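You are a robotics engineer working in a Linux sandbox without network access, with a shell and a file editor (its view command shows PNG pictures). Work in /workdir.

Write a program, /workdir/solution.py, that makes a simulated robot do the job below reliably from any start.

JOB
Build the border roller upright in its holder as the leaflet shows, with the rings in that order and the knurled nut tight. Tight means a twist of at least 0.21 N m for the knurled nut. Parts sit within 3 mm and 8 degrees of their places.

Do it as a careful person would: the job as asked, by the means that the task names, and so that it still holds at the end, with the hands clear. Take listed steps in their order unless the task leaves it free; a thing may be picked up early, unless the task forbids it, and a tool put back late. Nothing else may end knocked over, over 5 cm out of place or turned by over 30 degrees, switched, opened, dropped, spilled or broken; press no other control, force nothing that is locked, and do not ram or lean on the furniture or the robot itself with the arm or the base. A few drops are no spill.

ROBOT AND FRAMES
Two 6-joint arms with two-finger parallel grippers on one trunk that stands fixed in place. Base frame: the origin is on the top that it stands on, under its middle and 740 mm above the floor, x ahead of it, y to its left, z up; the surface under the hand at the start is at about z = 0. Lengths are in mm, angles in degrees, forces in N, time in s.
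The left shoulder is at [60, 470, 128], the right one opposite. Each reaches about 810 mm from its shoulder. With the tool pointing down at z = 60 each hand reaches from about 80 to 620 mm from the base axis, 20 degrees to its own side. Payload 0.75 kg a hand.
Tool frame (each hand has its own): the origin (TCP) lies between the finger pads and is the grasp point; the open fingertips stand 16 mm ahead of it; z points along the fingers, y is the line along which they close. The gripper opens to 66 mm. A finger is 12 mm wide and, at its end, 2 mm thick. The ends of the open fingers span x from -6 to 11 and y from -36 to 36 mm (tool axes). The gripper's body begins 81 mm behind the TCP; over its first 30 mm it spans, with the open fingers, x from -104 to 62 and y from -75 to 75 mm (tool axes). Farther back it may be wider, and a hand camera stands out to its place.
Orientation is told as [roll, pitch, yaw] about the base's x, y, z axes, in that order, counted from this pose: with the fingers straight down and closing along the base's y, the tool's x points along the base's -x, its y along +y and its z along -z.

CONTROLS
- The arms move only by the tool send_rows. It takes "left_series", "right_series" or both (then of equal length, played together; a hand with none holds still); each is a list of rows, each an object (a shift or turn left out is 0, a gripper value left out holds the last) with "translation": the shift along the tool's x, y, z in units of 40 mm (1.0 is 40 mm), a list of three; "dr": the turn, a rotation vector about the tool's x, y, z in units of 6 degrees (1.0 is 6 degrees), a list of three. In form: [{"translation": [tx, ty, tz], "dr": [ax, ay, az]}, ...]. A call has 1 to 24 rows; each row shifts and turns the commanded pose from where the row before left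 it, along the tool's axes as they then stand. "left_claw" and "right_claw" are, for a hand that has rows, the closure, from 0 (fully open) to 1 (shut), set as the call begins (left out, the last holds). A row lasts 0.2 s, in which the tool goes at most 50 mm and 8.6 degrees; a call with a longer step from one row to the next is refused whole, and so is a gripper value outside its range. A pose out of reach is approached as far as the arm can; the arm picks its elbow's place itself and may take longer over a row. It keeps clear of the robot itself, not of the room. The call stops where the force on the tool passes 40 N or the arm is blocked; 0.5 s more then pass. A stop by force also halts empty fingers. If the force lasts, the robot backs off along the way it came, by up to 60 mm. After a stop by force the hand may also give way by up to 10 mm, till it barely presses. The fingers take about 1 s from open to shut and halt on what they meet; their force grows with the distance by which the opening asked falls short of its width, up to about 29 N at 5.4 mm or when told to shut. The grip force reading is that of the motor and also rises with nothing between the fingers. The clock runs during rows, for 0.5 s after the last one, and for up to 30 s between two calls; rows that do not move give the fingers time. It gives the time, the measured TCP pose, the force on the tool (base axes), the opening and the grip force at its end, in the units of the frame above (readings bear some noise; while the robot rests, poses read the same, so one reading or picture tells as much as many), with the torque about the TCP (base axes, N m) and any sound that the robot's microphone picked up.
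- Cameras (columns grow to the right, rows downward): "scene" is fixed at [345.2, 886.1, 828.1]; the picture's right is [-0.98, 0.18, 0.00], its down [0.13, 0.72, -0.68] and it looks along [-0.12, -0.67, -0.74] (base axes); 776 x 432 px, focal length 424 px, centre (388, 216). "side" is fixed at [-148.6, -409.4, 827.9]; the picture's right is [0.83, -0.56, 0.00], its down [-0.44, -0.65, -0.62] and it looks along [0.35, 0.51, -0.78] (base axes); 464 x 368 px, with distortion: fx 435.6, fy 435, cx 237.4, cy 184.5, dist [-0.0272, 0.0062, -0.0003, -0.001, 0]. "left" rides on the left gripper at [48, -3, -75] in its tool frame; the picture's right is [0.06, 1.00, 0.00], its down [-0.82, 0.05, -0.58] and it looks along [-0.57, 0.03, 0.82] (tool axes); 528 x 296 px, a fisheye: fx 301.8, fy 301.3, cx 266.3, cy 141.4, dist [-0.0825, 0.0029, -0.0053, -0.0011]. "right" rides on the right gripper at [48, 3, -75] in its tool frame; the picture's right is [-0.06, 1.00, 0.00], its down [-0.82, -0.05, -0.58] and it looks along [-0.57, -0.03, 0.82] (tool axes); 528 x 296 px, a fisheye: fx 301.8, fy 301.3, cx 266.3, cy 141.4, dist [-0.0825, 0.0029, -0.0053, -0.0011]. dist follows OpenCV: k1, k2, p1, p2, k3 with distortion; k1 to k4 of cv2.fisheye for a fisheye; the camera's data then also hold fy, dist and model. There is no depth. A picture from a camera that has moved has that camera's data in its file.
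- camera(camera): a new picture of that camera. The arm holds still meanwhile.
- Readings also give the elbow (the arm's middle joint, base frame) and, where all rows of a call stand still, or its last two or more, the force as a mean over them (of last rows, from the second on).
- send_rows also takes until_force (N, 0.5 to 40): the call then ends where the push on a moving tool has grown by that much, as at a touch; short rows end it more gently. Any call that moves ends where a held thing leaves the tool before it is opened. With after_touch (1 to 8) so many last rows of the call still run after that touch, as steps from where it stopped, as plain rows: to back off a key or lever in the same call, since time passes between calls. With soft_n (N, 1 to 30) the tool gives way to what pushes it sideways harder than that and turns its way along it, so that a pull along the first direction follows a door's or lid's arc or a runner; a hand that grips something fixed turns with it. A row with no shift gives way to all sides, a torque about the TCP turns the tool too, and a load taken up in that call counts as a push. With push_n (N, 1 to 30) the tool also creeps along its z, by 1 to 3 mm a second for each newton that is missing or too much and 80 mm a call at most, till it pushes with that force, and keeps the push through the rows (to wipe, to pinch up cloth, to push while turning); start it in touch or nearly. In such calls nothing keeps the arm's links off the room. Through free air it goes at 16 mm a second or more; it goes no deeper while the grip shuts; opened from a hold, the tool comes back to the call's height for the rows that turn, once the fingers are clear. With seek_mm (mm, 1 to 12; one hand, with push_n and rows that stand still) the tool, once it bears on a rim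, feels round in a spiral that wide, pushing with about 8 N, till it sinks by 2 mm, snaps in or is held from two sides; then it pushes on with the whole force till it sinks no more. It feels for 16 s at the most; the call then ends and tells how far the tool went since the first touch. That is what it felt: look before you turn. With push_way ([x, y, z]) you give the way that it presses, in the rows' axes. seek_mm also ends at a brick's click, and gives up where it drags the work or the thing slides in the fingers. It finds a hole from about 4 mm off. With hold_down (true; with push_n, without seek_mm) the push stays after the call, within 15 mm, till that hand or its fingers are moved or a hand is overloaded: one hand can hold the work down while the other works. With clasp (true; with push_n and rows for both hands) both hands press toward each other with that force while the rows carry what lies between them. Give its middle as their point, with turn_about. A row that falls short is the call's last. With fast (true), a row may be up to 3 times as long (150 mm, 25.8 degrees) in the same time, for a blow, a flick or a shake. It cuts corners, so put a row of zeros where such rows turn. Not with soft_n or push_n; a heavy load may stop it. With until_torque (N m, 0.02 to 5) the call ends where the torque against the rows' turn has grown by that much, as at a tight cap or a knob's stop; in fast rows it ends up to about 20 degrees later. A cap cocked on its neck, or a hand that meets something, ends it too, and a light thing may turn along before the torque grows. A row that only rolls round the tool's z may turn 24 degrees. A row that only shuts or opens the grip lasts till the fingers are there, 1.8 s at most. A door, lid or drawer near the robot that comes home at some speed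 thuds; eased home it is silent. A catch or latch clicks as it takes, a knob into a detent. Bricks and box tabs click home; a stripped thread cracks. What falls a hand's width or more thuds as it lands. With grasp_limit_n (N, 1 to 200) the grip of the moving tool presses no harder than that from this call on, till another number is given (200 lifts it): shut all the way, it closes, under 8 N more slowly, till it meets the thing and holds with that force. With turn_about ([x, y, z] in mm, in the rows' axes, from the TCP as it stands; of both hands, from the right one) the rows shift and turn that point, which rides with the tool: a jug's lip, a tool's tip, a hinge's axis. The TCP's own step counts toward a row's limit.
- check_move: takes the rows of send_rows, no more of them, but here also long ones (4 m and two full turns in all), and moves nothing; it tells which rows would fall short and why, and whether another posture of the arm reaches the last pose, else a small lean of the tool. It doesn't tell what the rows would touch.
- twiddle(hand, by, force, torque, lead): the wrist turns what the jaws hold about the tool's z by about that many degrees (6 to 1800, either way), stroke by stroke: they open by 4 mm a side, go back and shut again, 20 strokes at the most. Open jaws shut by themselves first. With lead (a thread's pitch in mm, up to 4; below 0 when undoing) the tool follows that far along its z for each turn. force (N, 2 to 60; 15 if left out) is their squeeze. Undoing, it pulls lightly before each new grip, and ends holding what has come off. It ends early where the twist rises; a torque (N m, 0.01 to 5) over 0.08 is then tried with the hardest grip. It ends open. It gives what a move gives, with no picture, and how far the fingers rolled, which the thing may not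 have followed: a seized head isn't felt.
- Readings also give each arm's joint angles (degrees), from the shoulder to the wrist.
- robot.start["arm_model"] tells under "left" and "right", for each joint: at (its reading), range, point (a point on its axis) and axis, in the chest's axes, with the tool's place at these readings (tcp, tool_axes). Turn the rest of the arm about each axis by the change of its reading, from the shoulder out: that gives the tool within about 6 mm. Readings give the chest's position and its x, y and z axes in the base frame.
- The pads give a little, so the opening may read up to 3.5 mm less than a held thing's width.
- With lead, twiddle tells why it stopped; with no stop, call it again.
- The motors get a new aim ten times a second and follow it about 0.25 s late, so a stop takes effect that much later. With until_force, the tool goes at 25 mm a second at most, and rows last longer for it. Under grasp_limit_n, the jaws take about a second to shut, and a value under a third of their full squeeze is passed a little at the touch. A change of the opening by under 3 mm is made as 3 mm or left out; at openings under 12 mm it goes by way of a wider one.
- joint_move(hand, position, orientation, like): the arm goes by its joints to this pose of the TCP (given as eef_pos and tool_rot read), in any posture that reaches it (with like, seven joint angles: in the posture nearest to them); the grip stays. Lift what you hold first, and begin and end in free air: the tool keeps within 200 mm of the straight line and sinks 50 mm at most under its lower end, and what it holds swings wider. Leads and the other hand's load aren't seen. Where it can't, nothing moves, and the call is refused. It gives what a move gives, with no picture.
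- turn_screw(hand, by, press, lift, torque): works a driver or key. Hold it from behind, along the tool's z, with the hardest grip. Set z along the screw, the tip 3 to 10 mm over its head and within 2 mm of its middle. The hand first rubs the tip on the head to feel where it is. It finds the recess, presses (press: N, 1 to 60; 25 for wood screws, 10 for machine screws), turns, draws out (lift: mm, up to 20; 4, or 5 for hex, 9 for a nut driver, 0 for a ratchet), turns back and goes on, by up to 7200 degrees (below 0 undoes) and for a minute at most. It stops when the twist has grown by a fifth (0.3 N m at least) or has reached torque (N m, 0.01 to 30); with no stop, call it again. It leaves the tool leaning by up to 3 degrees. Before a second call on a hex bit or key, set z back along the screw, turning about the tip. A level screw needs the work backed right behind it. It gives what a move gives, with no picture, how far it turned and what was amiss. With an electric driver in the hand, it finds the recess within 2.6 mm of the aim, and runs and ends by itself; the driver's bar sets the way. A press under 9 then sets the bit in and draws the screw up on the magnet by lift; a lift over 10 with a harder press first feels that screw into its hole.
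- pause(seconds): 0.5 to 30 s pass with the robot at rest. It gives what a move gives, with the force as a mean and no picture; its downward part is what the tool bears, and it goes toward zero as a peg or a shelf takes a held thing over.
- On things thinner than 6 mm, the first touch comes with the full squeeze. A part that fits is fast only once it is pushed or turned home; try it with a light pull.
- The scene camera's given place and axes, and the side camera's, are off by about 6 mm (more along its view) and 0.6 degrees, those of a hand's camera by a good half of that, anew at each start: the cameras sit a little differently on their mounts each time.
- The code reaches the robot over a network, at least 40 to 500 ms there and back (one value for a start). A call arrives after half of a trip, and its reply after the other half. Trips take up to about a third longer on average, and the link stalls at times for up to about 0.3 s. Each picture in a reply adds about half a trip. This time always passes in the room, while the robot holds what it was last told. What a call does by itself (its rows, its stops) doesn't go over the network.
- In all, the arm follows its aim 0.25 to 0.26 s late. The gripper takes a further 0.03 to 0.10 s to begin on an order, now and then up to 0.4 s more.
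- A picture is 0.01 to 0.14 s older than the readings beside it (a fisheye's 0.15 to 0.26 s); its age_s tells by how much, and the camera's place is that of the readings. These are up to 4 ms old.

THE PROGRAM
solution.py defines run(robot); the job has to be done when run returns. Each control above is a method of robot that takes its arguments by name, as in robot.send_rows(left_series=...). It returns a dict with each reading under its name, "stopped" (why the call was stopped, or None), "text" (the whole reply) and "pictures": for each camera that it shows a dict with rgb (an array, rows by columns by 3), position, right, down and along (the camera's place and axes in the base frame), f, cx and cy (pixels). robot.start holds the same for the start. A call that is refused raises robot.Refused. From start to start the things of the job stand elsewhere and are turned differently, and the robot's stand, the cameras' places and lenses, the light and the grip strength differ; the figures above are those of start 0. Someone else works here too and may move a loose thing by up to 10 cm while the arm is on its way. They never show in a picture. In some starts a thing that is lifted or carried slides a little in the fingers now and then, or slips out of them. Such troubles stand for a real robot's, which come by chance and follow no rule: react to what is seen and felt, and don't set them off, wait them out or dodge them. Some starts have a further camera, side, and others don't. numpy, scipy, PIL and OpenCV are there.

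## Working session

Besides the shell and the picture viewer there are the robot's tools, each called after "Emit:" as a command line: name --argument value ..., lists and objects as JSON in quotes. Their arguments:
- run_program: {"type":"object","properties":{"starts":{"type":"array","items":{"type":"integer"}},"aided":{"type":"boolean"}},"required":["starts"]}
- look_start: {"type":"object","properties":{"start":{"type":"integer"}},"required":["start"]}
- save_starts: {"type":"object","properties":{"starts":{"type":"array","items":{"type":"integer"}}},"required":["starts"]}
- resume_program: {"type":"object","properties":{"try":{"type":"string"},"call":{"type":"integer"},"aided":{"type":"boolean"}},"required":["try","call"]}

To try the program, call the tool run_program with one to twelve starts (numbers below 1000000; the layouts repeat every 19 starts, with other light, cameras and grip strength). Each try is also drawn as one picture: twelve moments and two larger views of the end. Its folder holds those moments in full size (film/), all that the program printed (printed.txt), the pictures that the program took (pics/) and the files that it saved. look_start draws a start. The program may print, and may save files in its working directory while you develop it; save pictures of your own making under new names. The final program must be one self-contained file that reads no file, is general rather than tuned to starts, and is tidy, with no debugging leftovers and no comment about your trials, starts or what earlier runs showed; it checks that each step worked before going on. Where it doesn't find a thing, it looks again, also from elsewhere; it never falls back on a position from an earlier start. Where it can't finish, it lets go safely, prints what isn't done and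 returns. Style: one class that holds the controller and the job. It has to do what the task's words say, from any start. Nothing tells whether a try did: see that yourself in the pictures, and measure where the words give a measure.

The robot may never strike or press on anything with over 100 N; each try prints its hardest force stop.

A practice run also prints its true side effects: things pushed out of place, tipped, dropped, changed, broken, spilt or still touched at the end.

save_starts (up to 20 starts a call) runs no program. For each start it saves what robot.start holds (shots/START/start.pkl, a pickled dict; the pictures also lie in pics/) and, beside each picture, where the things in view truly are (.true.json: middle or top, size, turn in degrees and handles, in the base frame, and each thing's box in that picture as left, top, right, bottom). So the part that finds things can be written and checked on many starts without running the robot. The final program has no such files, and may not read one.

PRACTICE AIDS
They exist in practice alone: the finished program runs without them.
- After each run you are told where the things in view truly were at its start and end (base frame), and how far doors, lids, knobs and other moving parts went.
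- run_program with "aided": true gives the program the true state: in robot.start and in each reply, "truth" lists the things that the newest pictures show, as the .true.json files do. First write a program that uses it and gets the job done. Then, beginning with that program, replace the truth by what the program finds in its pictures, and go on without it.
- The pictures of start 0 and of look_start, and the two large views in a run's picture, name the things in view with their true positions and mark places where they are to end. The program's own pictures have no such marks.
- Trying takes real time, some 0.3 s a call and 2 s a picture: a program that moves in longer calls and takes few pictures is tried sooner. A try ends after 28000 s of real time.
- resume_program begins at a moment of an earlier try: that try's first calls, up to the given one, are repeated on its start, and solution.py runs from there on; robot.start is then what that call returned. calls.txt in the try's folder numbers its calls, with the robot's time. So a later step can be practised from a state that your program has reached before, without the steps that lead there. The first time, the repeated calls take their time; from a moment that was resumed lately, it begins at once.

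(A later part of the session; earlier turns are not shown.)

Emit:
run_program --starts '[81,87,88,89,90,48,63,76]' --aided true

```text
start 81: the program ran to its end; ended at 1633 s after 954 calls; force stops 0; side effects: none; picture: runs/048_start81/film.png
truly, at the start (base frame, mm): spindle middle [310.0, 125.0, 79.0], turned 0.0 degrees; end disc middle [251.0, 207.0, 5.0], turned 157.0 degrees; dot ring middle [327.0, -50.0, 8.0], turned -59.0 degrees; spacer middle [403.0, -29.0, 5.0], turned -144.0 degrees; diamond ring middle [282.0, -370.0, 8.0], turned -27.0 degrees; spacer middle [221.0, 300.0, 5.0], turned -108.0 degrees; bar ring middle [416.0, -157.0, 8.0], turned 164.0 degrees; spacer middle [221.0, 374.0, 5.0], turned -46.0 degrees; cross ring middle [493.0, 404.0, 8.0], turned -21.0 degrees; end disc middle [262.0, -188.0, 5.0], turned -29.0 degrees; knurled nut middle [21.0, -187.0, 6.0], turned -163.0 degrees; spindle block middle [360.0, 200.0, 16.0], turned -90.0 degrees; leaflet middle [574.0, 36.0, 133.0], turned -94.0 degrees; sealed dye bottle middle [650.0, -350.0, 55.0], turned -93.0 degrees
truly, at the end (base frame, mm): spindle middle [280.0, 50.0, 89.0], turned -3.0 degrees; end disc middle [280.0, 50.0, 45.0], turned 176.0 degrees; dot ring middle [280.0, 50.0, 57.0], turned -94.0 degrees; spacer middle [280.0, 50.0, 96.0], turned 175.0 degrees; diamond ring middle [280.0, 50.0, 83.0], turned 85.0 degrees; spacer middle [280.0, 50.0, 70.0], turned -94.0 degrees; bar ring middle [280.0, 50.0, 109.0], turned 177.0 degrees; spacer middle [280.0, 50.0, 122.0], turned -4.0 degrees; cross ring middle [280.0, 50.0, 135.0], turned -95.0 degrees; end disc middle [280.0, 50.0, 148.0], turned -5.0 degrees; knurled nut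 middle [280.0, 50.0, 159.0], turned 55.0 degrees; spindle block middle [360.0, 200.0, 16.0], turned -90.0 degrees

start 87: the program ran to its end; ended at 1152 s after 824 calls; force stops 0; side effects: none; picture: runs/048_start87/film.png
truly, at the start (base frame, mm): spindle middle [218.0, 251.0, 79.0], turned -52.0 degrees; end disc middle [269.0, 78.0, 5.0], turned 80.0 degrees; dot ring middle [297.0, 202.0, 8.0], turned 148.0 degrees; spacer middle [281.0, 1.0, 5.0], turned -88.0 degrees; diamond ring middle [190.0, -89.0, 8.0], turned 100.0 degrees; spacer middle [109.0, 195.0, 5.0], turned 176.0 degrees; bar ring middle [324.0, -214.0, 8.0], turned -11.0 degrees; spacer middle [233.0, 400.0, 5.0], turned 169.0 degrees; cross ring middle [62.0, 111.0, 8.0], turned 158.0 degrees; end disc middle [126.0, 18.0, 5.0], turned -160.0 degrees; knurled nut middle [198.0, -218.0, 6.0], turned 174.0 degrees; leaflet middle [480.0, 105.0, 133.0], turned -90.0 degrees; spindle block middle [260.0, 300.0, 16.0], turned -90.0 degrees; sealed dye bottle middle [550.0, -250.0, 55.0], turned -93.0 degrees; sealed dye bottle middle [538.0, -315.0, 55.0], turned -92.0 degrees; sealed dye bottle middle [550.0, -380.0, 55.0], turned -84.0 degrees
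truly, at the end (base frame, mm): spindle middle [180.0, 150.0, 89.0], turned -93.0 degrees; end disc middle [180.0, 150.0, 148.0], turned 87.0 degrees; dot ring middle [180.0, 150.0, 58.0], turned 86.0 degrees; spacer middle [180.0, 150.0, 71.0], turned -93.0 degrees; diamond ring middle [180.0, 150.0, 84.0], turned 87.0 degrees; spacer middle [180.0, 150.0, 96.0], turned 176.0 degrees; bar ring middle [180.0, 150.0, 109.0], turned 87.0 degrees; spacer middle [180.0, 150.0, 122.0], turned 86.0 degrees; cross ring middle [180.0, 150.0, 135.0], turned 176.0 degrees; end disc middle [180.0, 150.0, 45.0], turned 177.0 degrees; knurled nut middle [180.0, 150.0, 159.0], turned -94.0 degrees; spindle block middle [260.0, 300.0, 16.0], turned -90.0 degrees; sealed dye bottle middle [538.0, -445.0, 55.0], turned -99.0 degrees; sealed dye bottle middle [550.0, -380.0, 55.0], turned -84.0 degrees; sealed dye bottle middle [538.0, -315.0, 55.0], turned -92.0 degrees; striped fabric bolt middle [520.0, 650.0, 25.0], turned 2.0 degrees

start 88: the program ran to its end; ended at 1306 s after 854 calls; force stops 0; side effects: none; picture: runs/048_start88/film.png
truly, at the start (base frame, mm): spindle middle [132.0, 182.0, 79.0], turned 32.0 degrees; end disc middle [107.0, -285.0, 5.0], turned -111.0 degrees; dot ring middle [304.0, 61.0, 8.0], turned 80.0 degrees; spacer middle [247.0, -394.0, 5.0], turned 78.0 degrees; diamond ring middle [267.0, -205.0, 8.0], turned 72.0 degrees; spacer middle [434.0, -62.0, 5.0], turned -120.0 degrees; bar ring middle [555.0, -346.0, 8.0], turned -16.0 degrees; spacer middle [110.0, -56.0, 5.0], turned -61.0 degrees; cross ring middle [305.0, 292.0, 8.0], turned -29.0 degrees; end disc middle [232.0, -74.0, 5.0], turned -28.0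 degrees; knurled nut middle [339.0, -177.0, 6.0], turned -93.0 degrees; spindle block middle [410.0, 50.0, 16.0], turned -90.0 degrees; leaflet middle [583.0, -40.0, 133.0], turned -88.0 degrees
truly, at the end (base frame, mm): spindle middle [330.0, -100.0, 89.0], turned 87.0 degrees; end disc middle [330.0, -100.0, 148.0], turned -94.0 degrees; dot ring middle [330.0, -100.0, 57.0], turned 87.0 degrees; spacer middle [330.0, -100.0, 122.0], turned 177.0 degrees; diamond ring middle [330.0, -100.0, 83.0], turned 87.0 degrees; spacer middle [330.0, -100.0, 70.0], turned -93.0 degrees; bar ring middle [330.0, -100.0, 109.0], turned 87.0 degrees; spacer middle [330.0, -100.0, 96.0], turned -93.0 degrees; cross ring middle [330.0, -100.0, 135.0], turned 177.0 degrees; end disc middle [330.0, -100.0, 44.0], turned -3.0 degrees; knurled nut middle [330.0, -100.0, 159.0], turned -43.0 degrees

start 89: the program ran to its end; ended at 1267 s after 852 calls; force stops 0; side effects: none; picture: runs/048_start89/film.png
truly, at the start (base frame, mm): spindle middle [261.0, 235.0, 79.0], turned -137.0 degrees; end disc middle [267.0, -29.0, 5.0], turned 19.0 degrees; dot ring middle [212.0, 356.0, 8.0], turned 178.0 degrees; spacer middle [164.0, 5.0, 5.0], turned -69.0 degrees; diamond ring middle [498.0, -138.0, 8.0], turned -27.0 degrees; spacer middle [485.0, 356.0, 5.0], turned 115.0 degrees; bar ring middle [104.0, -194.0, 8.0], turned -37.0 degrees; spacer middle [359.0, 533.0, 5.0], turned -73.0 degrees; cross ring middle [401.0, 118.0, 8.0], turned 31.0 degrees; end disc middle [330.0, -110.0, 5.0], turned -83.0 degrees; knurled nut middle [359.0, -217.0, 6.0], turned 1.0 degrees; spindle block middle [410.0, 250.0, 16.0], turned -90.0 degrees; leaflet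 middle [639.0, 130.0, 133.0], turned -88.0 degrees
truly, at the end (base frame, mm): spindle middle [330.0, 100.0, 89.0], turned 177.0 degrees; end disc middle [330.0, 100.0, 45.0], turned -3.0 degrees; dot ring middle [330.0, 100.0, 58.0], turned 87.0 degrees; spacer middle [330.0, 100.0, 96.0], turned -93.0 degrees; diamond ring middle [330.0, 100.0, 83.0], turned -93.0 degrees; spacer middle [330.0, 100.0, 122.0], turned -3.0 degrees; bar ring middle [330.0, 100.0, 109.0], turned -4.0 degrees; spacer middle [330.0, 100.0, 71.0], turned 177.0 degrees; cross ring middle [330.0, 100.0, 135.0], turned -4.0 degrees; end disc middle [330.0, 100.0, 148.0], turned -3.0 degrees; knurled nut middle [330.0, 100.0, 159.0], turned -34.0 degrees; spindle block middle [410.0, 250.0, 16.0], turned -90.0 degrees

start 90: the program ran to its end; ended at 1506 s after 976 calls; force stops 0; side effects: none; picture: runs/048_start90/film.png
truly, at the start (base frame, mm): spindle middle [116.0, 115.0, 79.0], turned -113.0 degrees; end disc middle [247.0, -185.0, 5.0], turned 89.0 degrees; dot ring middle [460.0, 235.0, 8.0], turned 159.0 degrees; spacer middle [441.0, -435.0, 5.0], turned -17.0 degrees; diamond ring middle [252.0, -363.0, 8.0], turned 71.0 degrees; spacer middle [156.0, 271.0, 5.0], turned 139.0 degrees; bar ring middle [333.0, -264.0, 8.0], turned 85.0 degrees; spacer middle [370.0, 273.0, 5.0], turned 164.0 degrees; cross ring middle [177.0, -92.0, 8.0], turned -125.0 degrees; end disc middle [42.0, -243.0, 5.0], turned -100.0 degrees; knurled nut middle [347.0, -366.0, 6.0], turned 113.0 degrees; spindle block middle [360.0, 100.0, 16.0], turned -90.0 degrees; leaflet middle [575.0, -131.0, 133.0], turned -94.0 degrees; sealed dye bottle middle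 [650.0, -450.0, 55.0], turned -93.0 degrees; sealed dye bottle middle [638.0, -515.0, 55.0], turned -92.0 degrees; sealed dye bottle middle [650.0, -580.0, 55.0], turned -84.0 degrees
truly, at the end (base frame, mm): spindle middle [280.0, -50.0, 89.0], turned 178.0 degrees; end disc middle [280.0, -50.0, 45.0], turned 84.0 degrees; dot ring middle [280.0, -50.0, 58.0], turned 177.0 degrees; spacer middle [280.0, -50.0, 71.0], turned 87.0 degrees; diamond ring middle [280.0, -50.0, 83.0], turned 177.0 degrees; spacer middle [280.0, -50.0, 96.0], turned -3.0 degrees; bar ring middle [280.0, -50.0, 109.0], turned 88.0 degrees; spacer middle [280.0, -50.0, 122.0], turned -93.0 degrees; cross ring middle [280.0, -50.0, 135.0], turned -93.0 degrees; end disc middle [280.0, -50.0, 148.0], turned -92.0 degrees; knurled nut middle [280.0, -50.0, 159.0], turned 87.0 degrees

start 48: the program ran to its end; ended at 1412 s after 954 calls; force stops 0; side effects: none; picture: runs/048_start48/film.png
truly, at the start (base frame, mm): spindle middle [544.0, 226.0, 79.0], turned 119.0 degrees; end disc middle [461.0, -341.0, 5.0], turned -123.0 degrees; dot ring middle [250.0, 300.0, 8.0], turned 91.0 degrees; spacer middle [403.0, -54.0, 5.0], turned 88.0 degrees; diamond ring middle [323.0, -155.0, 8.0], turned 157.0 degrees; spacer middle [407.0, -153.0, 5.0], turned 39.0 degrees; bar ring middle [246.0, 76.0, 8.0], turned 174.0 degrees; spacer middle [378.0, 300.0, 5.0], turned -125.0 degrees; cross ring middle [175.0, 171.0, 8.0], turned 157.0 degrees; end disc middle [199.0, -68.0, 5.0], turned -50.0 degrees; knurled nut middle [287.0, -260.0, 6.0], turned -42.0 degrees; spindle block middle [410.0, 150.0, 16.0], turned -90.0 degrees; leaflet middle [630.0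, -71.0, 133.0], turned -83.0 degrees
truly, at the end (base frame, mm): spindle middle [330.0, 0.0, 89.0], turned 89.0 degrees; end disc middle [330.0, 0.0, 148.0], turned 179.0 degrees; dot ring middle [330.0, 0.0, 58.0], turned 178.0 degrees; spacer middle [330.0, 1.0, 96.0], turned -91.0 degrees; diamond ring middle [330.0, 0.0, 83.0], turned 178.0 degrees; spacer middle [330.0, 0.0, 122.0], turned -1.0 degrees; bar ring middle [330.0, 0.0, 109.0], turned 179.0 degrees; spacer middle [330.0, 0.0, 71.0], turned 178.0 degrees; cross ring middle [330.0, 0.0, 135.0], turned 179.0 degrees; end disc middle [330.0, 0.0, 45.0], turned -92.0 degrees; knurled nut middle [330.0, 0.0, 159.0], turned -44.0 degrees

start 63: the program ran to its end; ended at 2015 s after 1582 calls; force stops 0; side effects: none; picture: runs/048_start63/film.png
truly, at the start (base frame, mm): spindle middle [305.0, -158.0, 17.0], turned -90.0 degrees; end disc middle [124.0, 81.0, 5.0], turned 162.0 degrees; dot ring middle [263.0, 328.0, 8.0], turned -100.0 degrees; spacer middle [304.0, -162.0, 5.0], turned 92.0 degrees; diamond ring middle [259.0, -230.0, 8.0], turned -119.0 degrees; spacer middle [424.0, -94.0, 5.0], turned 3.0 degrees; bar ring middle [396.0, -165.0, 8.0], turned -7.0 degrees; spacer middle [267.0, 184.0, 5.0], turned 27.0 degrees; cross ring middle [444.0, 13.0, 8.0], turned 54.0 degrees; end disc middle [393.0, -249.0, 5.0], turned -91.0 degrees; knurled nut middle [471.0, -314.0, 6.0], turned 82.0 degrees; spindle block middle [410.0, 150.0, 16.0], turned -90.0 degrees; leaflet middle [631.0, 32.0, 133.0], turned -101.0 degrees; sealed dye bottle middle [700.0, -400.0, 55.0], turned -93.0 degrees; sealed dye bottle middle [688.0, -465.0, 55.0], turned -92.0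 degrees
truly, at the end (base frame, mm): spindle middle [330.0, 0.0, 89.0], turned 92.0 degrees; end disc middle [330.0, 0.0, 44.0], turned 92.0 degrees; dot ring middle [330.0, 0.0, 57.0], turned -178.0 degrees; spacer middle [330.0, 0.0, 122.0], turned -178.0 degrees; diamond ring middle [330.0, 0.0, 83.0], turned -178.0 degrees; spacer middle [330.0, 0.0, 70.0], turned 92.0 degrees; bar ring middle [330.0, 0.0, 109.0], turned 92.0 degrees; spacer middle [330.0, 0.0, 96.0], turned 2.0 degrees; cross ring middle [330.0, 0.0, 135.0], turned 92.0 degrees; end disc middle [330.0, 0.0, 148.0], turned 2.0 degrees; knurled nut middle [330.0, 0.0, 159.0], turned 22.0 degrees
Stopped: the nut was seen to bear only 0.00 N m. Not done: nut.

start 76: the program ran to its end; ended at 1627 s after 878 calls; force stops 0; side effects: none; picture: runs/048_start76/film.png
truly, at the start (base frame, mm): spindle middle [196.0, 83.0, 79.0], turned 65.0 degrees; end disc middle [270.0, 19.0, 5.0], turned 150.0 degrees; dot ring middle [203.0, 258.0, 8.0], turned -29.0 degrees; spacer middle [514.0, -47.0, 5.0], turned 154.0 degrees; diamond ring middle [521.0, -121.0, 8.0], turned -112.0 degrees; spacer middle [416.0, 412.0, 5.0], turned -1.0 degrees; bar ring middle [151.0, -198.0, 8.0], turned 150.0 degrees; spacer middle [178.0, 589.0, 5.0], turned -79.0 degrees; cross ring middle [397.0, 205.0, 8.0], turned -103.0 degrees; end disc middle [245.0, -78.0, 5.0], turned -172.0 degrees; knurled nut middle [326.0, -118.0, 6.0], turned 175.0 degrees; spindle block middle [360.0, 300.0, 16.0], turned -90.0 degrees; leaflet middle [575.0, 213.0, 133.0], turned -91.0 degrees; sealed dye bottle middle [650.0, -250.0, 55.0], turned -93.0 degrees; sealed dye bottle middle [638.0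, -315.0, 55.0], turned -92.0 degrees
truly, at the end (base frame, mm): spindle middle [280.0, 150.0, 89.0], turned 87.0 degrees; end disc middle [280.0, 150.0, 45.0], turned 177.0 degrees; dot ring middle [280.0, 150.0, 58.0], turned -3.0 degrees; spacer middle [280.0, 150.0, 122.0], turned 176.0 degrees; diamond ring middle [280.0, 150.0, 83.0], turned -4.0 degrees; spacer middle [280.0, 150.0, 71.0], turned -93.0 degrees; bar ring middle [280.0, 151.0, 109.0], turned 87.0 degrees; spacer middle [280.0, 150.0, 96.0], turned -93.0 degrees; cross ring middle [280.0, 150.0, 135.0], turned -95.0 degrees; end disc middle [280.0, 150.0, 148.0], turned 177.0 degrees; knurled nut middle [280.0, 150.0, 159.0], turned -105.0 degrees; spindle block middle [360.0, 300.0, 16.0], turned -90.0 degrees
```

```bash
cd /workdir; for r in runs/048_*; do echo "$r: $(grep -h NUT $r/notes.txt | cut -d' ' -f2- | sed 's/^ *//')"; grep -h '!!' $r/notes.txt | cut -c1-110 | tail -2; done
```

```text
runs/048_start48: NUT right grip 24 -137:17/70, p14 0:58/145, p11 -1:21/15, p17 0:40/20, p14 -3:28/29, p11 0:28/20, p17 0:44/15, p14 -2:34/49, p11 0:27/15, p17 0:49/14, p14 0:29/20, p11 -1:28/20, p17 -1:47/25, 0:34/10 | after: 0:28 0:46 0:45 0:34
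runs/048_start63: NUT right grip 20 -80:23/160, p14 4:24/104, p11 4:29/15, p17 4:36/15, p11 4:24/19 | after: 
[695|93]    !! send_rows None right hand out of reach, approached as far as the arm can: row 1 (row 1: the arm
[1386|93]    !! send_rows stopped in row 1 (right hand): the held thing left the tool; the commanded pose is n
runs/048_start76: NUT left grip 33 -124:17/44, p14 1:49/130, p11 0:42/9, p17 1:47/5, p14 -1:29/14, p11 1:61/10, 0:31/5 | after: 0:41 -1:60 1:77 -1:35
[471|85]     !! send_rows stopped in row 7 (left hand): the held thing left the tool; the commanded pose is no
runs/048_start81: NUT left grip 22 -144:20/45, p14 -1:33/154, p11 0:22/20, p17 0:41/20, p14 0:29/15, p11 0:24/15, p17 -2:39/34, p14 0:23/20, p11 0:27/35, p17 0:33/20, p14 -2:25/25, p11 -1:19/19, p17 1:42/9, 0:27/25, 0:22/19 | after: 0:30 0:56 0:40 0:29
runs/048_start87: NUT left grip 33 -138:18/55, p14 -83:15/59, p11 -9:23/79, p17 0:55/20, p14 0:29/15, p11 -3:31/25, p17 0:56/20, p14 -1:25/15, p11 0:46/10, 0:30/20 | after: 0:36 -2:43 0:49 -2:20
runs/048_start88: NUT right grip 33 -45:17/200, p14 0:28/60, p11 1:44/9, p17 0:49/4, p14 -2:38/20, p11 -1:28/14, p17 0:39/39, p14 0:41/30, p11 -1:37/14, p17 0:52/5, 0:32/5 | after: 0:30 1:44 1:52 0:47
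runs/048_start89: NUT left grip 33 -127:15/40, p14 -86:10/49, p11 0:47/125, p17 0:42/14, p14 0:45/39, p11 -1:35/15, p17 0:44/20, 0:33/15 | after: -1:27 0:36 0:53 -1:37
runs/048_start90: NUT right grip 25 -94:17/80, p14 -2:34/124, p11 -1:25/15, p17 0:47/20, p14 -1:35/54, p11 0:24/20, p17 0:26/19, p14 0:27/15, p11 0:28/25, p17 0:26/20, p14 0:27/15, p11 0:29/20, p17 1:54/20, 0:24/19, 0:27/44, 0:20/30 | after: 0:24 0:39 0:46 -1:21
```

```bash
cd /workdir; grep -v -E " lower |measure_held" runs/048_start63/notes.txt | awk -F'[[|]' '$2>=615 && $2<=800' | cut -c1-150 | head -48; grep -h "out of reach" runs/048_start63/notes.txt | head -1 | cut -c1-420; grep -c "out of reach" runs/04[038]_*/notes.txt | grep -v ":0"
```

```text
[615|93]    regrip True [  2.5   0.4 175.1] 30.80 20.50
[624|93]    stroke 0.04
[627|93]     settle 1 [-0.   1.1 -1.1]
[628|93]    regrip True [  1.9   1.3 173.2] 30.80 20.80
[636|93]     twist 5 0.14 j6 -35 z 172.7 30.80
[641|93]     twist 5 0.28 j6 4 z 172.5 31.00
[641|93]    stroke 0.24
[641|93]   run_down 7
[645|93]     settle 2 [-0.   0.6  0.1]
[648|93]    regrip True [  3.9  -1.9 170.3] 31.00 21.40
[669|93]    stroke 0.24
[674|93]     settle 1 [ 0.5 -0.9  1.1]
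[677|93]    regrip True [  1.9  -0.6 169.9] 31.00 21.20
[680|93]    stroke 0.29
[684|93]     settle 0 [-0.5 -0.5  0.1]
[687|93]    regrip True [ -1.3   1.1 169.5] 31.10 21.40
[694|93]     twist 5 0.40 j6 -33 z 169.7 30.80
[694|93]    stroke 0.36
[695|93]    !! send_rows None right hand out of reach, approached as far as the arm can: row 1 (row 1: the arm is stretched; short by 0.0 mm and 3.0 d
[704|93]     settle 6 [ -0.5  -0.9 -10.9]
[715|93]     settle 6 [  0.4  -1.4 -10.8]
[726|93]     settle 6 [ -0.6  -0.7 -11. ]
[737|93]     settle 6 [  0.8  -0.1 -11.6]
[740|93]    regrip False [  2.7   0.  162.7] 49.90 20.10
[749|93]     settle 6 [ -0.3  -0.7 -10.8]
[760|93]     settle 6 [  0.4  -1.  -12.2]
[771|93]     settle 6 [  0.3  -0.5 -12. ]
[782|93]     settle 6 [  0.   -0.9 -10.7]
[785|93]    regrip False [  1.9  -1.  163.7] 49.30 20.70
[794|93]     settle 6 [ -0.4  -0.6 -10.5]
[695|93]    !! send_rows None right hand out of reach, approached as far as the arm can: row 1 (row 1: the arm is stretched; short by 0.0 mm and 3.0 degrees)
runs/048_start63/notes.txt:1
```

```bash
cd /workdir; ls src dev | head -100; wc -l src/*.py; cat src/p0*.py; cat src/p7*.py
```

```text
dev:
ba.py
ba_run.py
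ba_run2.py
base0.py
build.py
bun.py
camu.py
core.py
cover.py
dat.py
e1.py
e10.py
e2.py
e3.py
e4.py
e8.py
e9.py
ed1.py
ed2.py
ed3.py
fr.py
grip.py
k3.py
k4.py
kfit.py
kfit2.py
kin.py
l2.py
l3.py
l4.py
l5.py
lag.py
log.py
mh.py
mont.py
nt.sh
nutlib.py
off.py
old.py
r1.py
r2.py
r3.py
r4.py
rect.py
sub.py
t1.py
t10.py
t11.py
t12.py
t13.py
t14.py
t15.py
t16.py
t17.py
t18.py
t19.py
t2.py
t20.py
t20a.py
t21.py
t3.py
t4.py
t5.py
t6.py
t7.py
t8.py
t9.py
world.py
x1.py
x10.py
x11.py
x2.py
x3.py
x4.py
x5.py
x6.py
x7.py
x8.py
x9.py
y1.py
y10.py
y11.py
y2.py
y2lib.py
y3.py
y4.py
y5.py
y6.py
y7.py
y8.py
y9.py
z1.py
z10.py
z2.py
z3.py
z4.py
z5.py
z9.py

  182 src/p0_geom.py
  192 src/p1_cam.py
  370 src/p2_shapes.py
  269 src/p3_motion.py
  196 src/p4_see.py
  142 src/p5_plan.py
  141 src/p6_hand.py
  284 src/p7_job.py
    4 src/p9_run.py
 1780 total
"""Builds the border roller on its spindle in the holder, as the leaflet shows.

The hand cameras survey the table, and views of the holder calibrate both arms.
Every part is looked at again before it is gripped, measured in the fingers,
threaded on the spindle and checked there.  Lengths are in mm, angles in degrees.
"""
from contextlib import suppress
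from itertools import product
from types import SimpleNamespace

import cv2
import numpy as np
from scipy.ndimage import maximum_filter
from scipy.optimize import least_squares
from scipy.spatial.transform import Rotation

UP = np.array([0.0, 0.0, 1.0])
DOWN = np.diag([-1.0, 1.0, -1.0])  # the tool's axes with the fingers straight down

# The arms.
UPPER_ARM, FOREARM, HAND, CRANK = 305.85, 300.0, 199.74, 11.227
JOINT_LOW = np.array([-170.0, -95.0, 21.0, -168.0, 14.0, -168.0])
JOINT_HIGH = np.array([170.0, 66.0, 163.0, 168.0, 121.0, 168.0])
JOINT_WEIGHTS = np.array([2, 2, 2, 1.5, 1.5, 0.6])
PARKED = np.array([0.0, -35.0, 105.0, 0.0, 105.0, 0.0])
SURVEY = np.array([
    [-10, 0, 70, 0, 100, 160], [30, -15, 85, 0, 100, 160], [30, -15, 85, 0, 115, 45],
    [50, 15, 55, 0, 115, 0], [50, 0, 70, 0, 115, -45], [50, 0, 70, 0, 100, -160],
    [30, -15, 85, 0, 100, -160], [40, 0, 70, 0, 115, 0], [0, -15, 85, 0, 115, 45]], float)
FULL_OPENING = 66.0
HOVER = 6.0  # the gap under a load while it is lined up
RING_GRIP = 8.0  # newtons; the rubber rings squash under more
RELAY_COST = 5.0
SEEN = 0.45  # the least share of a thing's outline that a picture has to bear out
TIGHT = 0.21  # N m that the nut has to bear
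SNUG, FIRM = 0.15, 0.42  # N m on the wrist once the nut meets the end disc, and once it is home
ON_DISC = 42.0  # the opening at which the fingertips stand on the end disc, beside the nut
STROKE = 155.0  # how far the wrist turns either way while it works the nut
PAD = np.array([2.0, 0.0, 12.0])  # the point between the fingertips that a grip centres on

# Balls (x, y, z, radius) that fill a finger, from its pad outward, and the gripper's body.
FINGER_BALLS = np.array([
    [1, 2, 12, 4], [5, 2, 12, 4], [2, 4, 2, 8], [-6, 8, -12, 9], [8, 8, -12, 9], [-12, 13, -28, 12],
    [12, 13, -28, 12], [-14, 18, -46, 16], [14, 18, -46, 16], [-7, 18, -64, 15], [7, 18, -64, 15]], float)
BODY_BALLS = np.array(
    [[x, y, -93, 14] for x in (-8, 8) for y in range(-66, 67, 22)]
    + [[52, 0, -82, 14], [32, 0, -87, 10], [-50, 0, -122, 15], [-12, 0, -115, 34], [-12, 0, -155, 38]]
    + [[x, y, -116, 25] for x in (-102, -78) for y in (-8, 8)], float)


def turn(axis, angle):
    """Rotation matrices about the x, y or z axis (0, 1, 2), for any array of angles."""
    angle = np.radians(angle)
    i, j = (axis + 1) % 3, (axis + 2) % 3
    out = np.zeros(np.shape(angle) + (3, 3))
    out[..., axis, axis] = 1
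    out[..., i, i] = out[..., j, j] = np.cos(angle)
    out[..., j, i] = np.sin(angle)
    out[..., i, j] = -np.sin(angle)
    return out


def from_vector(vector):
    return Rotation.from_rotvec(vector, degrees=True).as_matrix()


def to_vector(axes):
    return Rotation.from_matrix(axes).as_rotvec(degrees=True)


def apply(axes, vector):
    return np.einsum("...ij,...j->...i", axes, vector)


def norm(vector):
    return np.linalg.norm(vector, axis=-1)


def unit(vector):
    return vector / (norm(vector)[..., None] + 1e-12)


def heading(vector):
    return np.degrees(np.arctan2(vector[..., 1], vector[..., 0]))


def lean(axis):
    """The angle between a unit vector and the vertical."""
    return np.degrees(np.arccos(np.clip(np.abs(axis[..., 2]), 0, 1)))


def without(things, *dropped):
    return [thing for thing in things if not any(thing is other for other in dropped)]


def forward(side, joints):
    """The TCP (from the shoulder), the tool's axes and the elbow for these joint angles."""
    swing, shoulder, elbow, roll, pitch, spin = np.moveaxis(joints, -1, 0)
    plane = turn(2, side * swing)
    forearm = plane @ turn(1, shoulder + elbow)
    axes = forearm @ turn(2, side * roll) @ turn(1, pitch) @ turn(2, side * spin)
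    bend = UPPER_ARM * (plane @ turn(1, shoulder + CRANK))[..., 2]
    return bend + FOREARM * forearm[..., 2] + HAND * axes[..., 2], axes, bend


def inverse(side, tcp, axes):
    """Joint angles for a TCP given from the shoulder; the arm is stretched where it is too far."""
    wrist = tcp - HAND * axes[..., 2]
    span = norm(wrist)
    rise = np.degrees(np.arccos(wrist[..., 2] / span))
    spread = (UPPER_ARM ** 2 - FOREARM ** 2) / span
    upper = rise - np.degrees(np.arccos(np.clip((span + spread) / (2 * UPPER_ARM), -1, 1)))
    lower = rise + np.degrees(np.arccos(np.clip((span - spread) / (2 * FOREARM), -1, 1)))
    local = turn(1, -lower) @ turn(2, -heading(wrist)) @ axes
    return np.stack([
        side * heading(wrist), upper - CRANK, lower - upper + CRANK, side * heading(local[..., 2]),
        np.degrees(np.arccos(np.clip(local[..., 2, 2], -1, 1))),
        side * np.degrees(np.arctan2(local[..., 2, 1], -local[..., 2, 0]))], -1)


def within_limits(joints):
    return ((joints >= JOINT_LOW) & (joints <= JOINT_HIGH)).all(-1)


def cramp(joints):
    """How near the joints are to their limits: 0 well clear of them, and 1 for each that is at one."""
    edge = np.minimum(joints - JOINT_LOW, JOINT_HIGH - joints)
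    return (np.maximum(1 - edge / [8, 8, 22, 15, 12, 15], 0) ** 2).sum(-1)


def typical_lag(joints):
    """How far each joint rests from its command, after moving down (row 0) or up (row 1) its range."""
    level = np.sin(np.radians(joints[1] + joints[2]))
    reach = (UPPER_ARM * np.sin(np.radians(joints[1] + CRANK)) + FOREARM * level) / 400
    sag = np.array([0, reach - 0.13, 0.46 * level, 0, 0, 0])
    return sag + np.outer([1, -1], [0.15, 0.62 * reach + 0.06, 0.33, 0.13, 0.15, 0.12])


def eased(length, step):
    """Fractions of a way that starts and ends gently, in strides of at most `step`."""
    count = int(np.ceil(length / step)) + 2
    strides = np.minimum(np.minimum(np.arange(count), np.arange(count)[::-1]) + 1, 3)
    return np.cumsum(strides) / strides.sum()


def rows_between(tcp, axes, goal, goal_axes):
    """Rows of send_rows that lead straight from one commanded pose to the next."""
    twist = to_vector(axes.T @ goal_axes)
    if norm(goal - tcp) + norm(twist[:2]) < 1e-4:
        count = int(abs(twist[2]) // 23) + 1
        return [{"dr": [0.0, 0.0, twist[2] / count / 6]}] * count
    count = int(max(norm(goal - tcp) // 48, norm(twist) // 8.3)) + 1
    return [{"translation": ((axes @ from_vector(twist * i / count)).T @ (goal - tcp) / count / 40).tolist(),
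             "dr": (twist / count / 6).tolist()} for i in range(count)]


def distance_to(things, points):
    return np.min([solid(points) for thing in things for solid in thing.solids], axis=0)


def post(place, radius, top):
    """Distance function of an upright cylinder that stands on the table."""
    def distance(points):
        out, over = norm(points[..., :2] - place[:2]) - radius, points[..., 2] - top
        return np.where((out > 0) & (over > 0), np.hypot(out, over), np.maximum(out, over))
    return distance


def rod(start, end, radius):
    """Distance function of a rod with round ends."""
    def distance(points):
        along = np.clip((points - start) @ (end - start) / norm(end - start) ** 2, 0, 1)
        return norm(points - start - along[..., None] * (end - start)) - radius
    return distance


def slab(middle, axes, half):
    """Distance function of a box."""
    def distance(points):
        out = np.abs((points - middle) @ axes) - half
        return norm(np.maximum(out, 0)) + np.minimum(out.max(-1), 0)
    return distance

    # ---------------------------------------------------------------- building

    def best_goal(self, arm):
        """The axes in which to bring the load to the roller, best near how it is held now; None if none does."""
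        goals = self.goals(arm, arm.held)
        apart = np.abs(self.solve(arm, *self.tool_pose(self.rim(), goals, arm.grip)) - self.joints(arm)).max(-1)
        costs = self.roller_cost(arm, arm.held, arm.grip, goals) + np.minimum(apart, 60) / 15 + apart / 200
        return goals[costs.argmin()] if np.isfinite(costs.min()) else None

    def over_rim(self, arm, goal, height=None):
        """The tool's pose with the load at a height over the roller's rim, or where it is lined up."""
        if height is None:
            height = HOVER if self.spindle else 2 * HOVER
        return self.tool_pose(self.rim() + height * UP, goal, arm.grip)

    def hover(self, arm):
        """Lines the load up precisely over the roller's rim; gives its axes there, or None."""
        goal = self.best_goal(arm)
        if goal is None or not self.travel(arm, self.solve(arm, *self.over_rim(arm, goal)), 30):
            return None
        if self.measure_held(arm) < SEEN or (goal := self.best_goal(arm)) is None:
            return None
        tcp, axes = self.over_rim(arm, goal)
        if norm(to_vector(self.pose(arm)[1].T @ axes)) > 20:
            self.travel(arm, self.solve(arm, tcp, axes), 25)
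        else:
            self.line(arm, tcp, axes, 6)
        self.settle(arm, tcp, axes, 0.9)
        return goal if self.holds(arm) else None

    def ease_in(self, arm, goal, depth):
        """Lowers the load to a depth under the rim, with a wriggle where it catches; tells whether it got there."""
        tcp, axes = self.over_rim(arm, goal, -depth)
        if self.lower(arm, tcp, axes, 4, 4) > 3.5 and self.holds(arm):
            share = np.sin(np.linspace(0, np.pi, 24))
            steps = turn(2, np.linspace(0, 900, 24))[..., 0] * 6 * share[:, None]
            self.shift(arm, steps, 9 * share * np.sin(np.arange(24) * 0.9), (self.rim() - tcp) * [1, 1, 0])
        return self.holds(arm) and self.pose(arm)[0][2] - tcp[2] < 3.5

    def engage(self, arm, depths):
        """Lines the load up and eases it under the rim by each of the depths; gives its axes, or None."""
        for _ in range(4):
            goal = self.hover(arm)
            if goal is None or all(self.ease_in(arm, goal, depth) for depth in depths):
                return goal
            self.line(arm, *self.over_rim(arm, goal), 8, free=False)
        return None

    def start_nut(self, arm):
        """Feels for the stud so lightly that the nut does not tip; tells whether it is seen to sink onto it."""
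        for x, y in ((0, 0), (-2, 0), (2, 0), (0, 2), (0, -2), (0, 0)):
            goal = self.hover(arm)
            if goal is None:
                return False
            tcp, axes = self.over_rim(arm, goal, -7)
            if self.creep(arm, tcp + axes @ [x, y, 0], 10) < 4.5 and self.measure_held(arm) > 0.6:
                miss = self.carried(arm)[0] - self.rim()
                if norm(miss[:2]) < 4 and miss[2] < -2:
                    return True
            self.line(arm, *self.over_rim(arm, goal), 8, free=False)
        return False

    def side_views(self, arm, target, count):
        """Pictures that look at a place aslant, and so show how high things sit; the other arm helps out if need be."""
        for arm in (arm, self.other(arm)):
            options = self.viewpoints(arm, target, (170, 200, 230), (-25, -15, -5, 65, 75), (-20, 0, 20))
            if views := self.look_round(arm, options[:len(options) // 2 + 2], count):
                break
        return views

    def seat_spindle(self, arm):
        """Stands the spindle in the holder; tells whether it is seen to sit there."""
        seat = self.holder.place + SEAT * UP
        goal = self.engage(arm, [13])
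        if goal is None:
            return False
        self.lower(arm, *self.tool_pose(seat - 3 * UP, goal, arm.grip), 6)
        spindle = self.let_go(arm)
        spindle.place, spindle.axes = seat, goal
        self.loose.append(spindle)
        self.withdraw(arm, 95)
        seen = new_spindle(seat, goal)
        score = snap(seen, self.side_views(arm, seat + 90 * UP, 2), (1, 1, 3, 1, 1, 1))
        if score > 0.5 and norm(seen.place - seat) < 3:
            self.loose, self.spindle = without(self.loose, spindle), spindle
            self.fixtures.append(spindle)
            return True
        self.search(seat)
        return False

    def lowest_reach(self, arm, goal):
        """How low the hand can take its load down the spindle, which it then meets with its body."""
        heights = np.arange(self.stack_top(), SEAT + STUD_TOP)
        places = self.spindle.place * [1, 1, 0] + heights[:, None] * UP
        room = self.clearance(arm, self.solve(arm, *self.tool_pose(places, goal, arm.grip)), FULL_OPENING, self.stack)
        return heights[min(np.flatnonzero(np.r_[True, room < 4])[-1], len(heights) - 1)]

    def thread(self, arm):
        """Slides a ring, spacer or end disc onto the spindle; tells whether it sits on the stack."""
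        goal = self.engage(arm, np.unique(np.minimum([9, 23, 33], self.rim()[2] - self.stack_top())))
        if goal is None:
            return not self.holds(arm) and self.check_stack(arm, self.let_go(arm), False)
        low = self.spindle.place * [1, 1, 0] + self.lowest_reach(arm, goal) * UP
        self.lower(arm, *self.tool_pose(low, goal, arm.grip), 12, 8)
        hand = self.over_rim(arm, goal)
        part = self.let_go(arm)
        self.line(arm, *hand, 15)
        return self.check_stack(arm, part, True)

    def height_over_stack(self, arm, part):
        """Looks for a part along the spindle; gives the gap under it, or None if it does not show there."""
        seat = self.spindle.place * [1, 1, 0] + self.stack_top() * UP
        views = []
        for count, least in ((1, 0.7), (3, 0.55), (4, 0.5)):
            views += self.side_views(arm if count < 4 else self.other(arm), seat + part.height * UP, count)
            fits = [(0.0, seat)]
            for rise in np.arange(0, SEAT + STUD_TOP - seat[2] + 2, 5):
                part.place, part.axes = seat + rise * UP, self.spindle.axes
                score = snap(part, views, STACKED, (4, 2.5))
                if part.place[2] > seat[2] - 4.5 and part.name in names_for(face_colour(part, views)):
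                    fits.append((score, part.place))
            score, part.place = max(fits, key=lambda fit: fit[0])
            if score > least and (count > 1 or abs(part.place[2] - seat[2]) < 3):
                return part.place[2] - seat[2]
        part.place = seat
        return None

    def check_stack(self, arm, part, threaded):
        """Adds a part that has left the hand to the stack if it sits there, or to the loose things if it hangs higher.

        One that was felt to be `threaded` sits there too if it shows neither on the spindle nor on the table.
        """
        released, others = part.place, len(self.known(part.name))
        gap = self.height_over_stack(arm, part) if norm((released - self.spindle.place)[:2]) < 30 else None
        if gap is None:
            self.search(released)
            if not threaded or len(self.known(part.name)) > others:
                return False
        seated = gap is None or gap < 4
        (self.stack if seated else self.loose).append(part)
        return seated

    def twist(self, arm, readings=1):
        """The torque that the wrist bears against tightening, as a mean of some readings."""
        replies = [self.now] + [self.send(arm, [{}] * 2) for _ in range(readings - 1)]
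        torque = np.mean([reply[arm.name + "_torque"] for reply in replies], axis=0)
        return -torque @ forward(arm.side, arm.read)[1][:, 2]

    def regrip(self, arm, wrist, press=0.0):
        """Opens, turns the wrist to an angle and grips the nut again, clear of the end disc or `press` mm lower."""
        leaning = self.nut_lean(arm)
        tcp = self.spindle.place * [1, 1, 0] + (self.stack_top() + 8.5) * UP + 12 * leaning[:, 2]
        for _ in range(4):
            self.set_opening(arm, FULL_OPENING)
            self.roll(arm, wrist - arm.side * arm.aim[5])
            self.settle(arm, tcp, leaning @ turn(2, heading(self.pose(arm)[1][:, 1]) - 90) @ DOWN, 1.3, 2.5)
            if press:
                self.set_opening(arm, ON_DISC)
                self.shift(arm, (tcp[2] - press - self.pose(arm)[0][2]) * UP[None])
            self.set_opening(arm, 0, grasp_limit_n=200)
            if self.holds(arm) and (press or abs(self.pose(arm)[0][2] - tcp[2]) < 2.7):
                break
        return self.holds(arm)

    def stroke(self, arm, idle, goal):
        """Turns the nut till the wrist bears the twist `goal` or the pads slip; gives the most that it bore.

        `idle` gathers the readings of the freely running nut, which show the wrist's own friction.
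        """
        width, middle, most = arm.opening, self.pose(arm)[0], 0.0
        while most < goal and (room := STROKE - arm.side * arm.aim[5]) > 4:
            free = goal == SNUG and most < 0.1
            stopped = self.roll(arm, min(room, 40 if free else 5))
            reading, friction = self.twist(arm), np.median(idle)
            if reading > friction + max(goal - 0.12, 0.1):
                reading = self.twist(arm, 5)
            elif free:
                idle.append(reading)
            width, most = max(width, arm.opening), max(most, reading - friction)
            drifted = most > 0.12 and norm((self.pose(arm)[0] - middle)[:2]) > 3
            if stopped or drifted or arm.opening < width - 0.75:  # a hand that slipped on would drag the nut back
                break
        return most

    def run_down(self, arm, idle):
        """Turns the nut till it binds; gives how many strokes it ran free, or None if it does not bind."""
        for count in range(16):
            self.shift(arm, -2 * UP[None])
            if self.stroke(arm, idle, SNUG) >= SNUG:
                return count
            if not self.regrip(arm, -STROKE):
                break
        return None

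    def drive_home(self, arm, idle):
        """Turns the nut on to its seat, till three grips in a row have met a firm stop at once.

        The end disc jams the nut well before that, so the fingertips press the disc down meanwhile.
        """
        firm = 0
        for wrist, press in 4 * ((-STROKE, 14), (-100, 11), (-45, 17)):
            if self.regrip(arm, wrist, press):
                most = self.stroke(arm, idle, FIRM)
                firm = firm + (most >= FIRM) if arm.side * arm.aim[5] - wrist < 50 else 0
                self.set_opening(arm, ON_DISC)
            self.shift(arm, press * UP[None])
            if firm == 3:
                break

    def prove(self, arm, idle):
        """Twists the nut alone somewhat harder than is asked for; gives the most that it bore."""
        borne = 0.0
        for goal in TIGHT * np.linspace(1.4, 1.05, 8):
            if borne < goal and self.regrip(arm, -STROKE):
                borne = max(borne, self.stroke(arm, idle, goal))
        return borne

    def screw_on(self, arm):
        """Sets the nut on the stud and tightens it; tells whether it is seen to sit on the stack."""
        if not self.start_nut(arm):
            return False
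        idle, borne = [0.04] * 3, 0.0
        free = self.run_down(arm, idle)
        for _ in range(2):
            if free is not None and free < 3:  # a nut that binds so soon sits askew on the thread
                for _ in range(free + 2):
                    self.regrip(arm, STROKE)
                    self.roll(arm, -2 * STROKE)
                self.regrip(arm, -STROKE)
                free = self.run_down(arm, idle)
        if free is not None:
            self.drive_home(arm, idle)
            borne = self.prove(arm, idle)
        nut = self.let_go(arm)
        self.withdraw(arm, 12)
        if self.check_stack(arm, nut, borne > SNUG):
            if borne < TIGHT:
                raise RuntimeError(f"the nut was seen to bear only {borne:.2f} N m")
            return True
        if borne > SNUG:
            raise RuntimeError("the nut binds, but is not seen to sit on the end disc")
        return False

    def add(self, name):
        """Brings a thing of this name to the roller, as often as it takes."""
        mount = {"spindle": self.seat_spindle, "nut": self.screw_on}.get(name, self.thread)
        failures, shunned = [], []
        for _ in range(14):
            things = [thing for thing in self.loose if self.on_spindle(thing)] or self.find(name, shunned)
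            if not things:
                raise RuntimeError(f"no {name} was found")
            way = self.plan(things, failures)
            if not np.isfinite(way.cost):
                if not without(self.find(name, 3 * [thing.place for thing in things]), *things):
                    raise RuntimeError(f"the {name} is out of reach")
                continue
            way.tool = way.thing.axes @ way.grip[1]
            shunned.append(way.thing.place)
            if self.pick(way.arm, way.thing, way.grip):
                if way.relay and self.set_down(way.arm, *way.relay):
                    continue
                if not way.relay and mount(way.arm):
                    return
            failures.append(way)
            if way.arm.held:
                self.empty_hand(way.arm)
        raise RuntimeError(f"the {name} would not go on")

    def build(self):
        """Does the job, and leaves both hands empty and clear whatever happens."""
        steps = ["spindle", *LEAFLET_ORDER, "nut"]
        try:
            self.survey()
            while steps:
                self.add(steps[0])
                steps.pop(0)
        except Exception as trouble:
            print(f"Stopped: {trouble}. Not done: {', '.join(steps)}.")
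        for arm in self.arms:
            with suppress(self.robot.Refused):
                if arm.held:
                    self.empty_hand(arm)
                self.park(arm)
```

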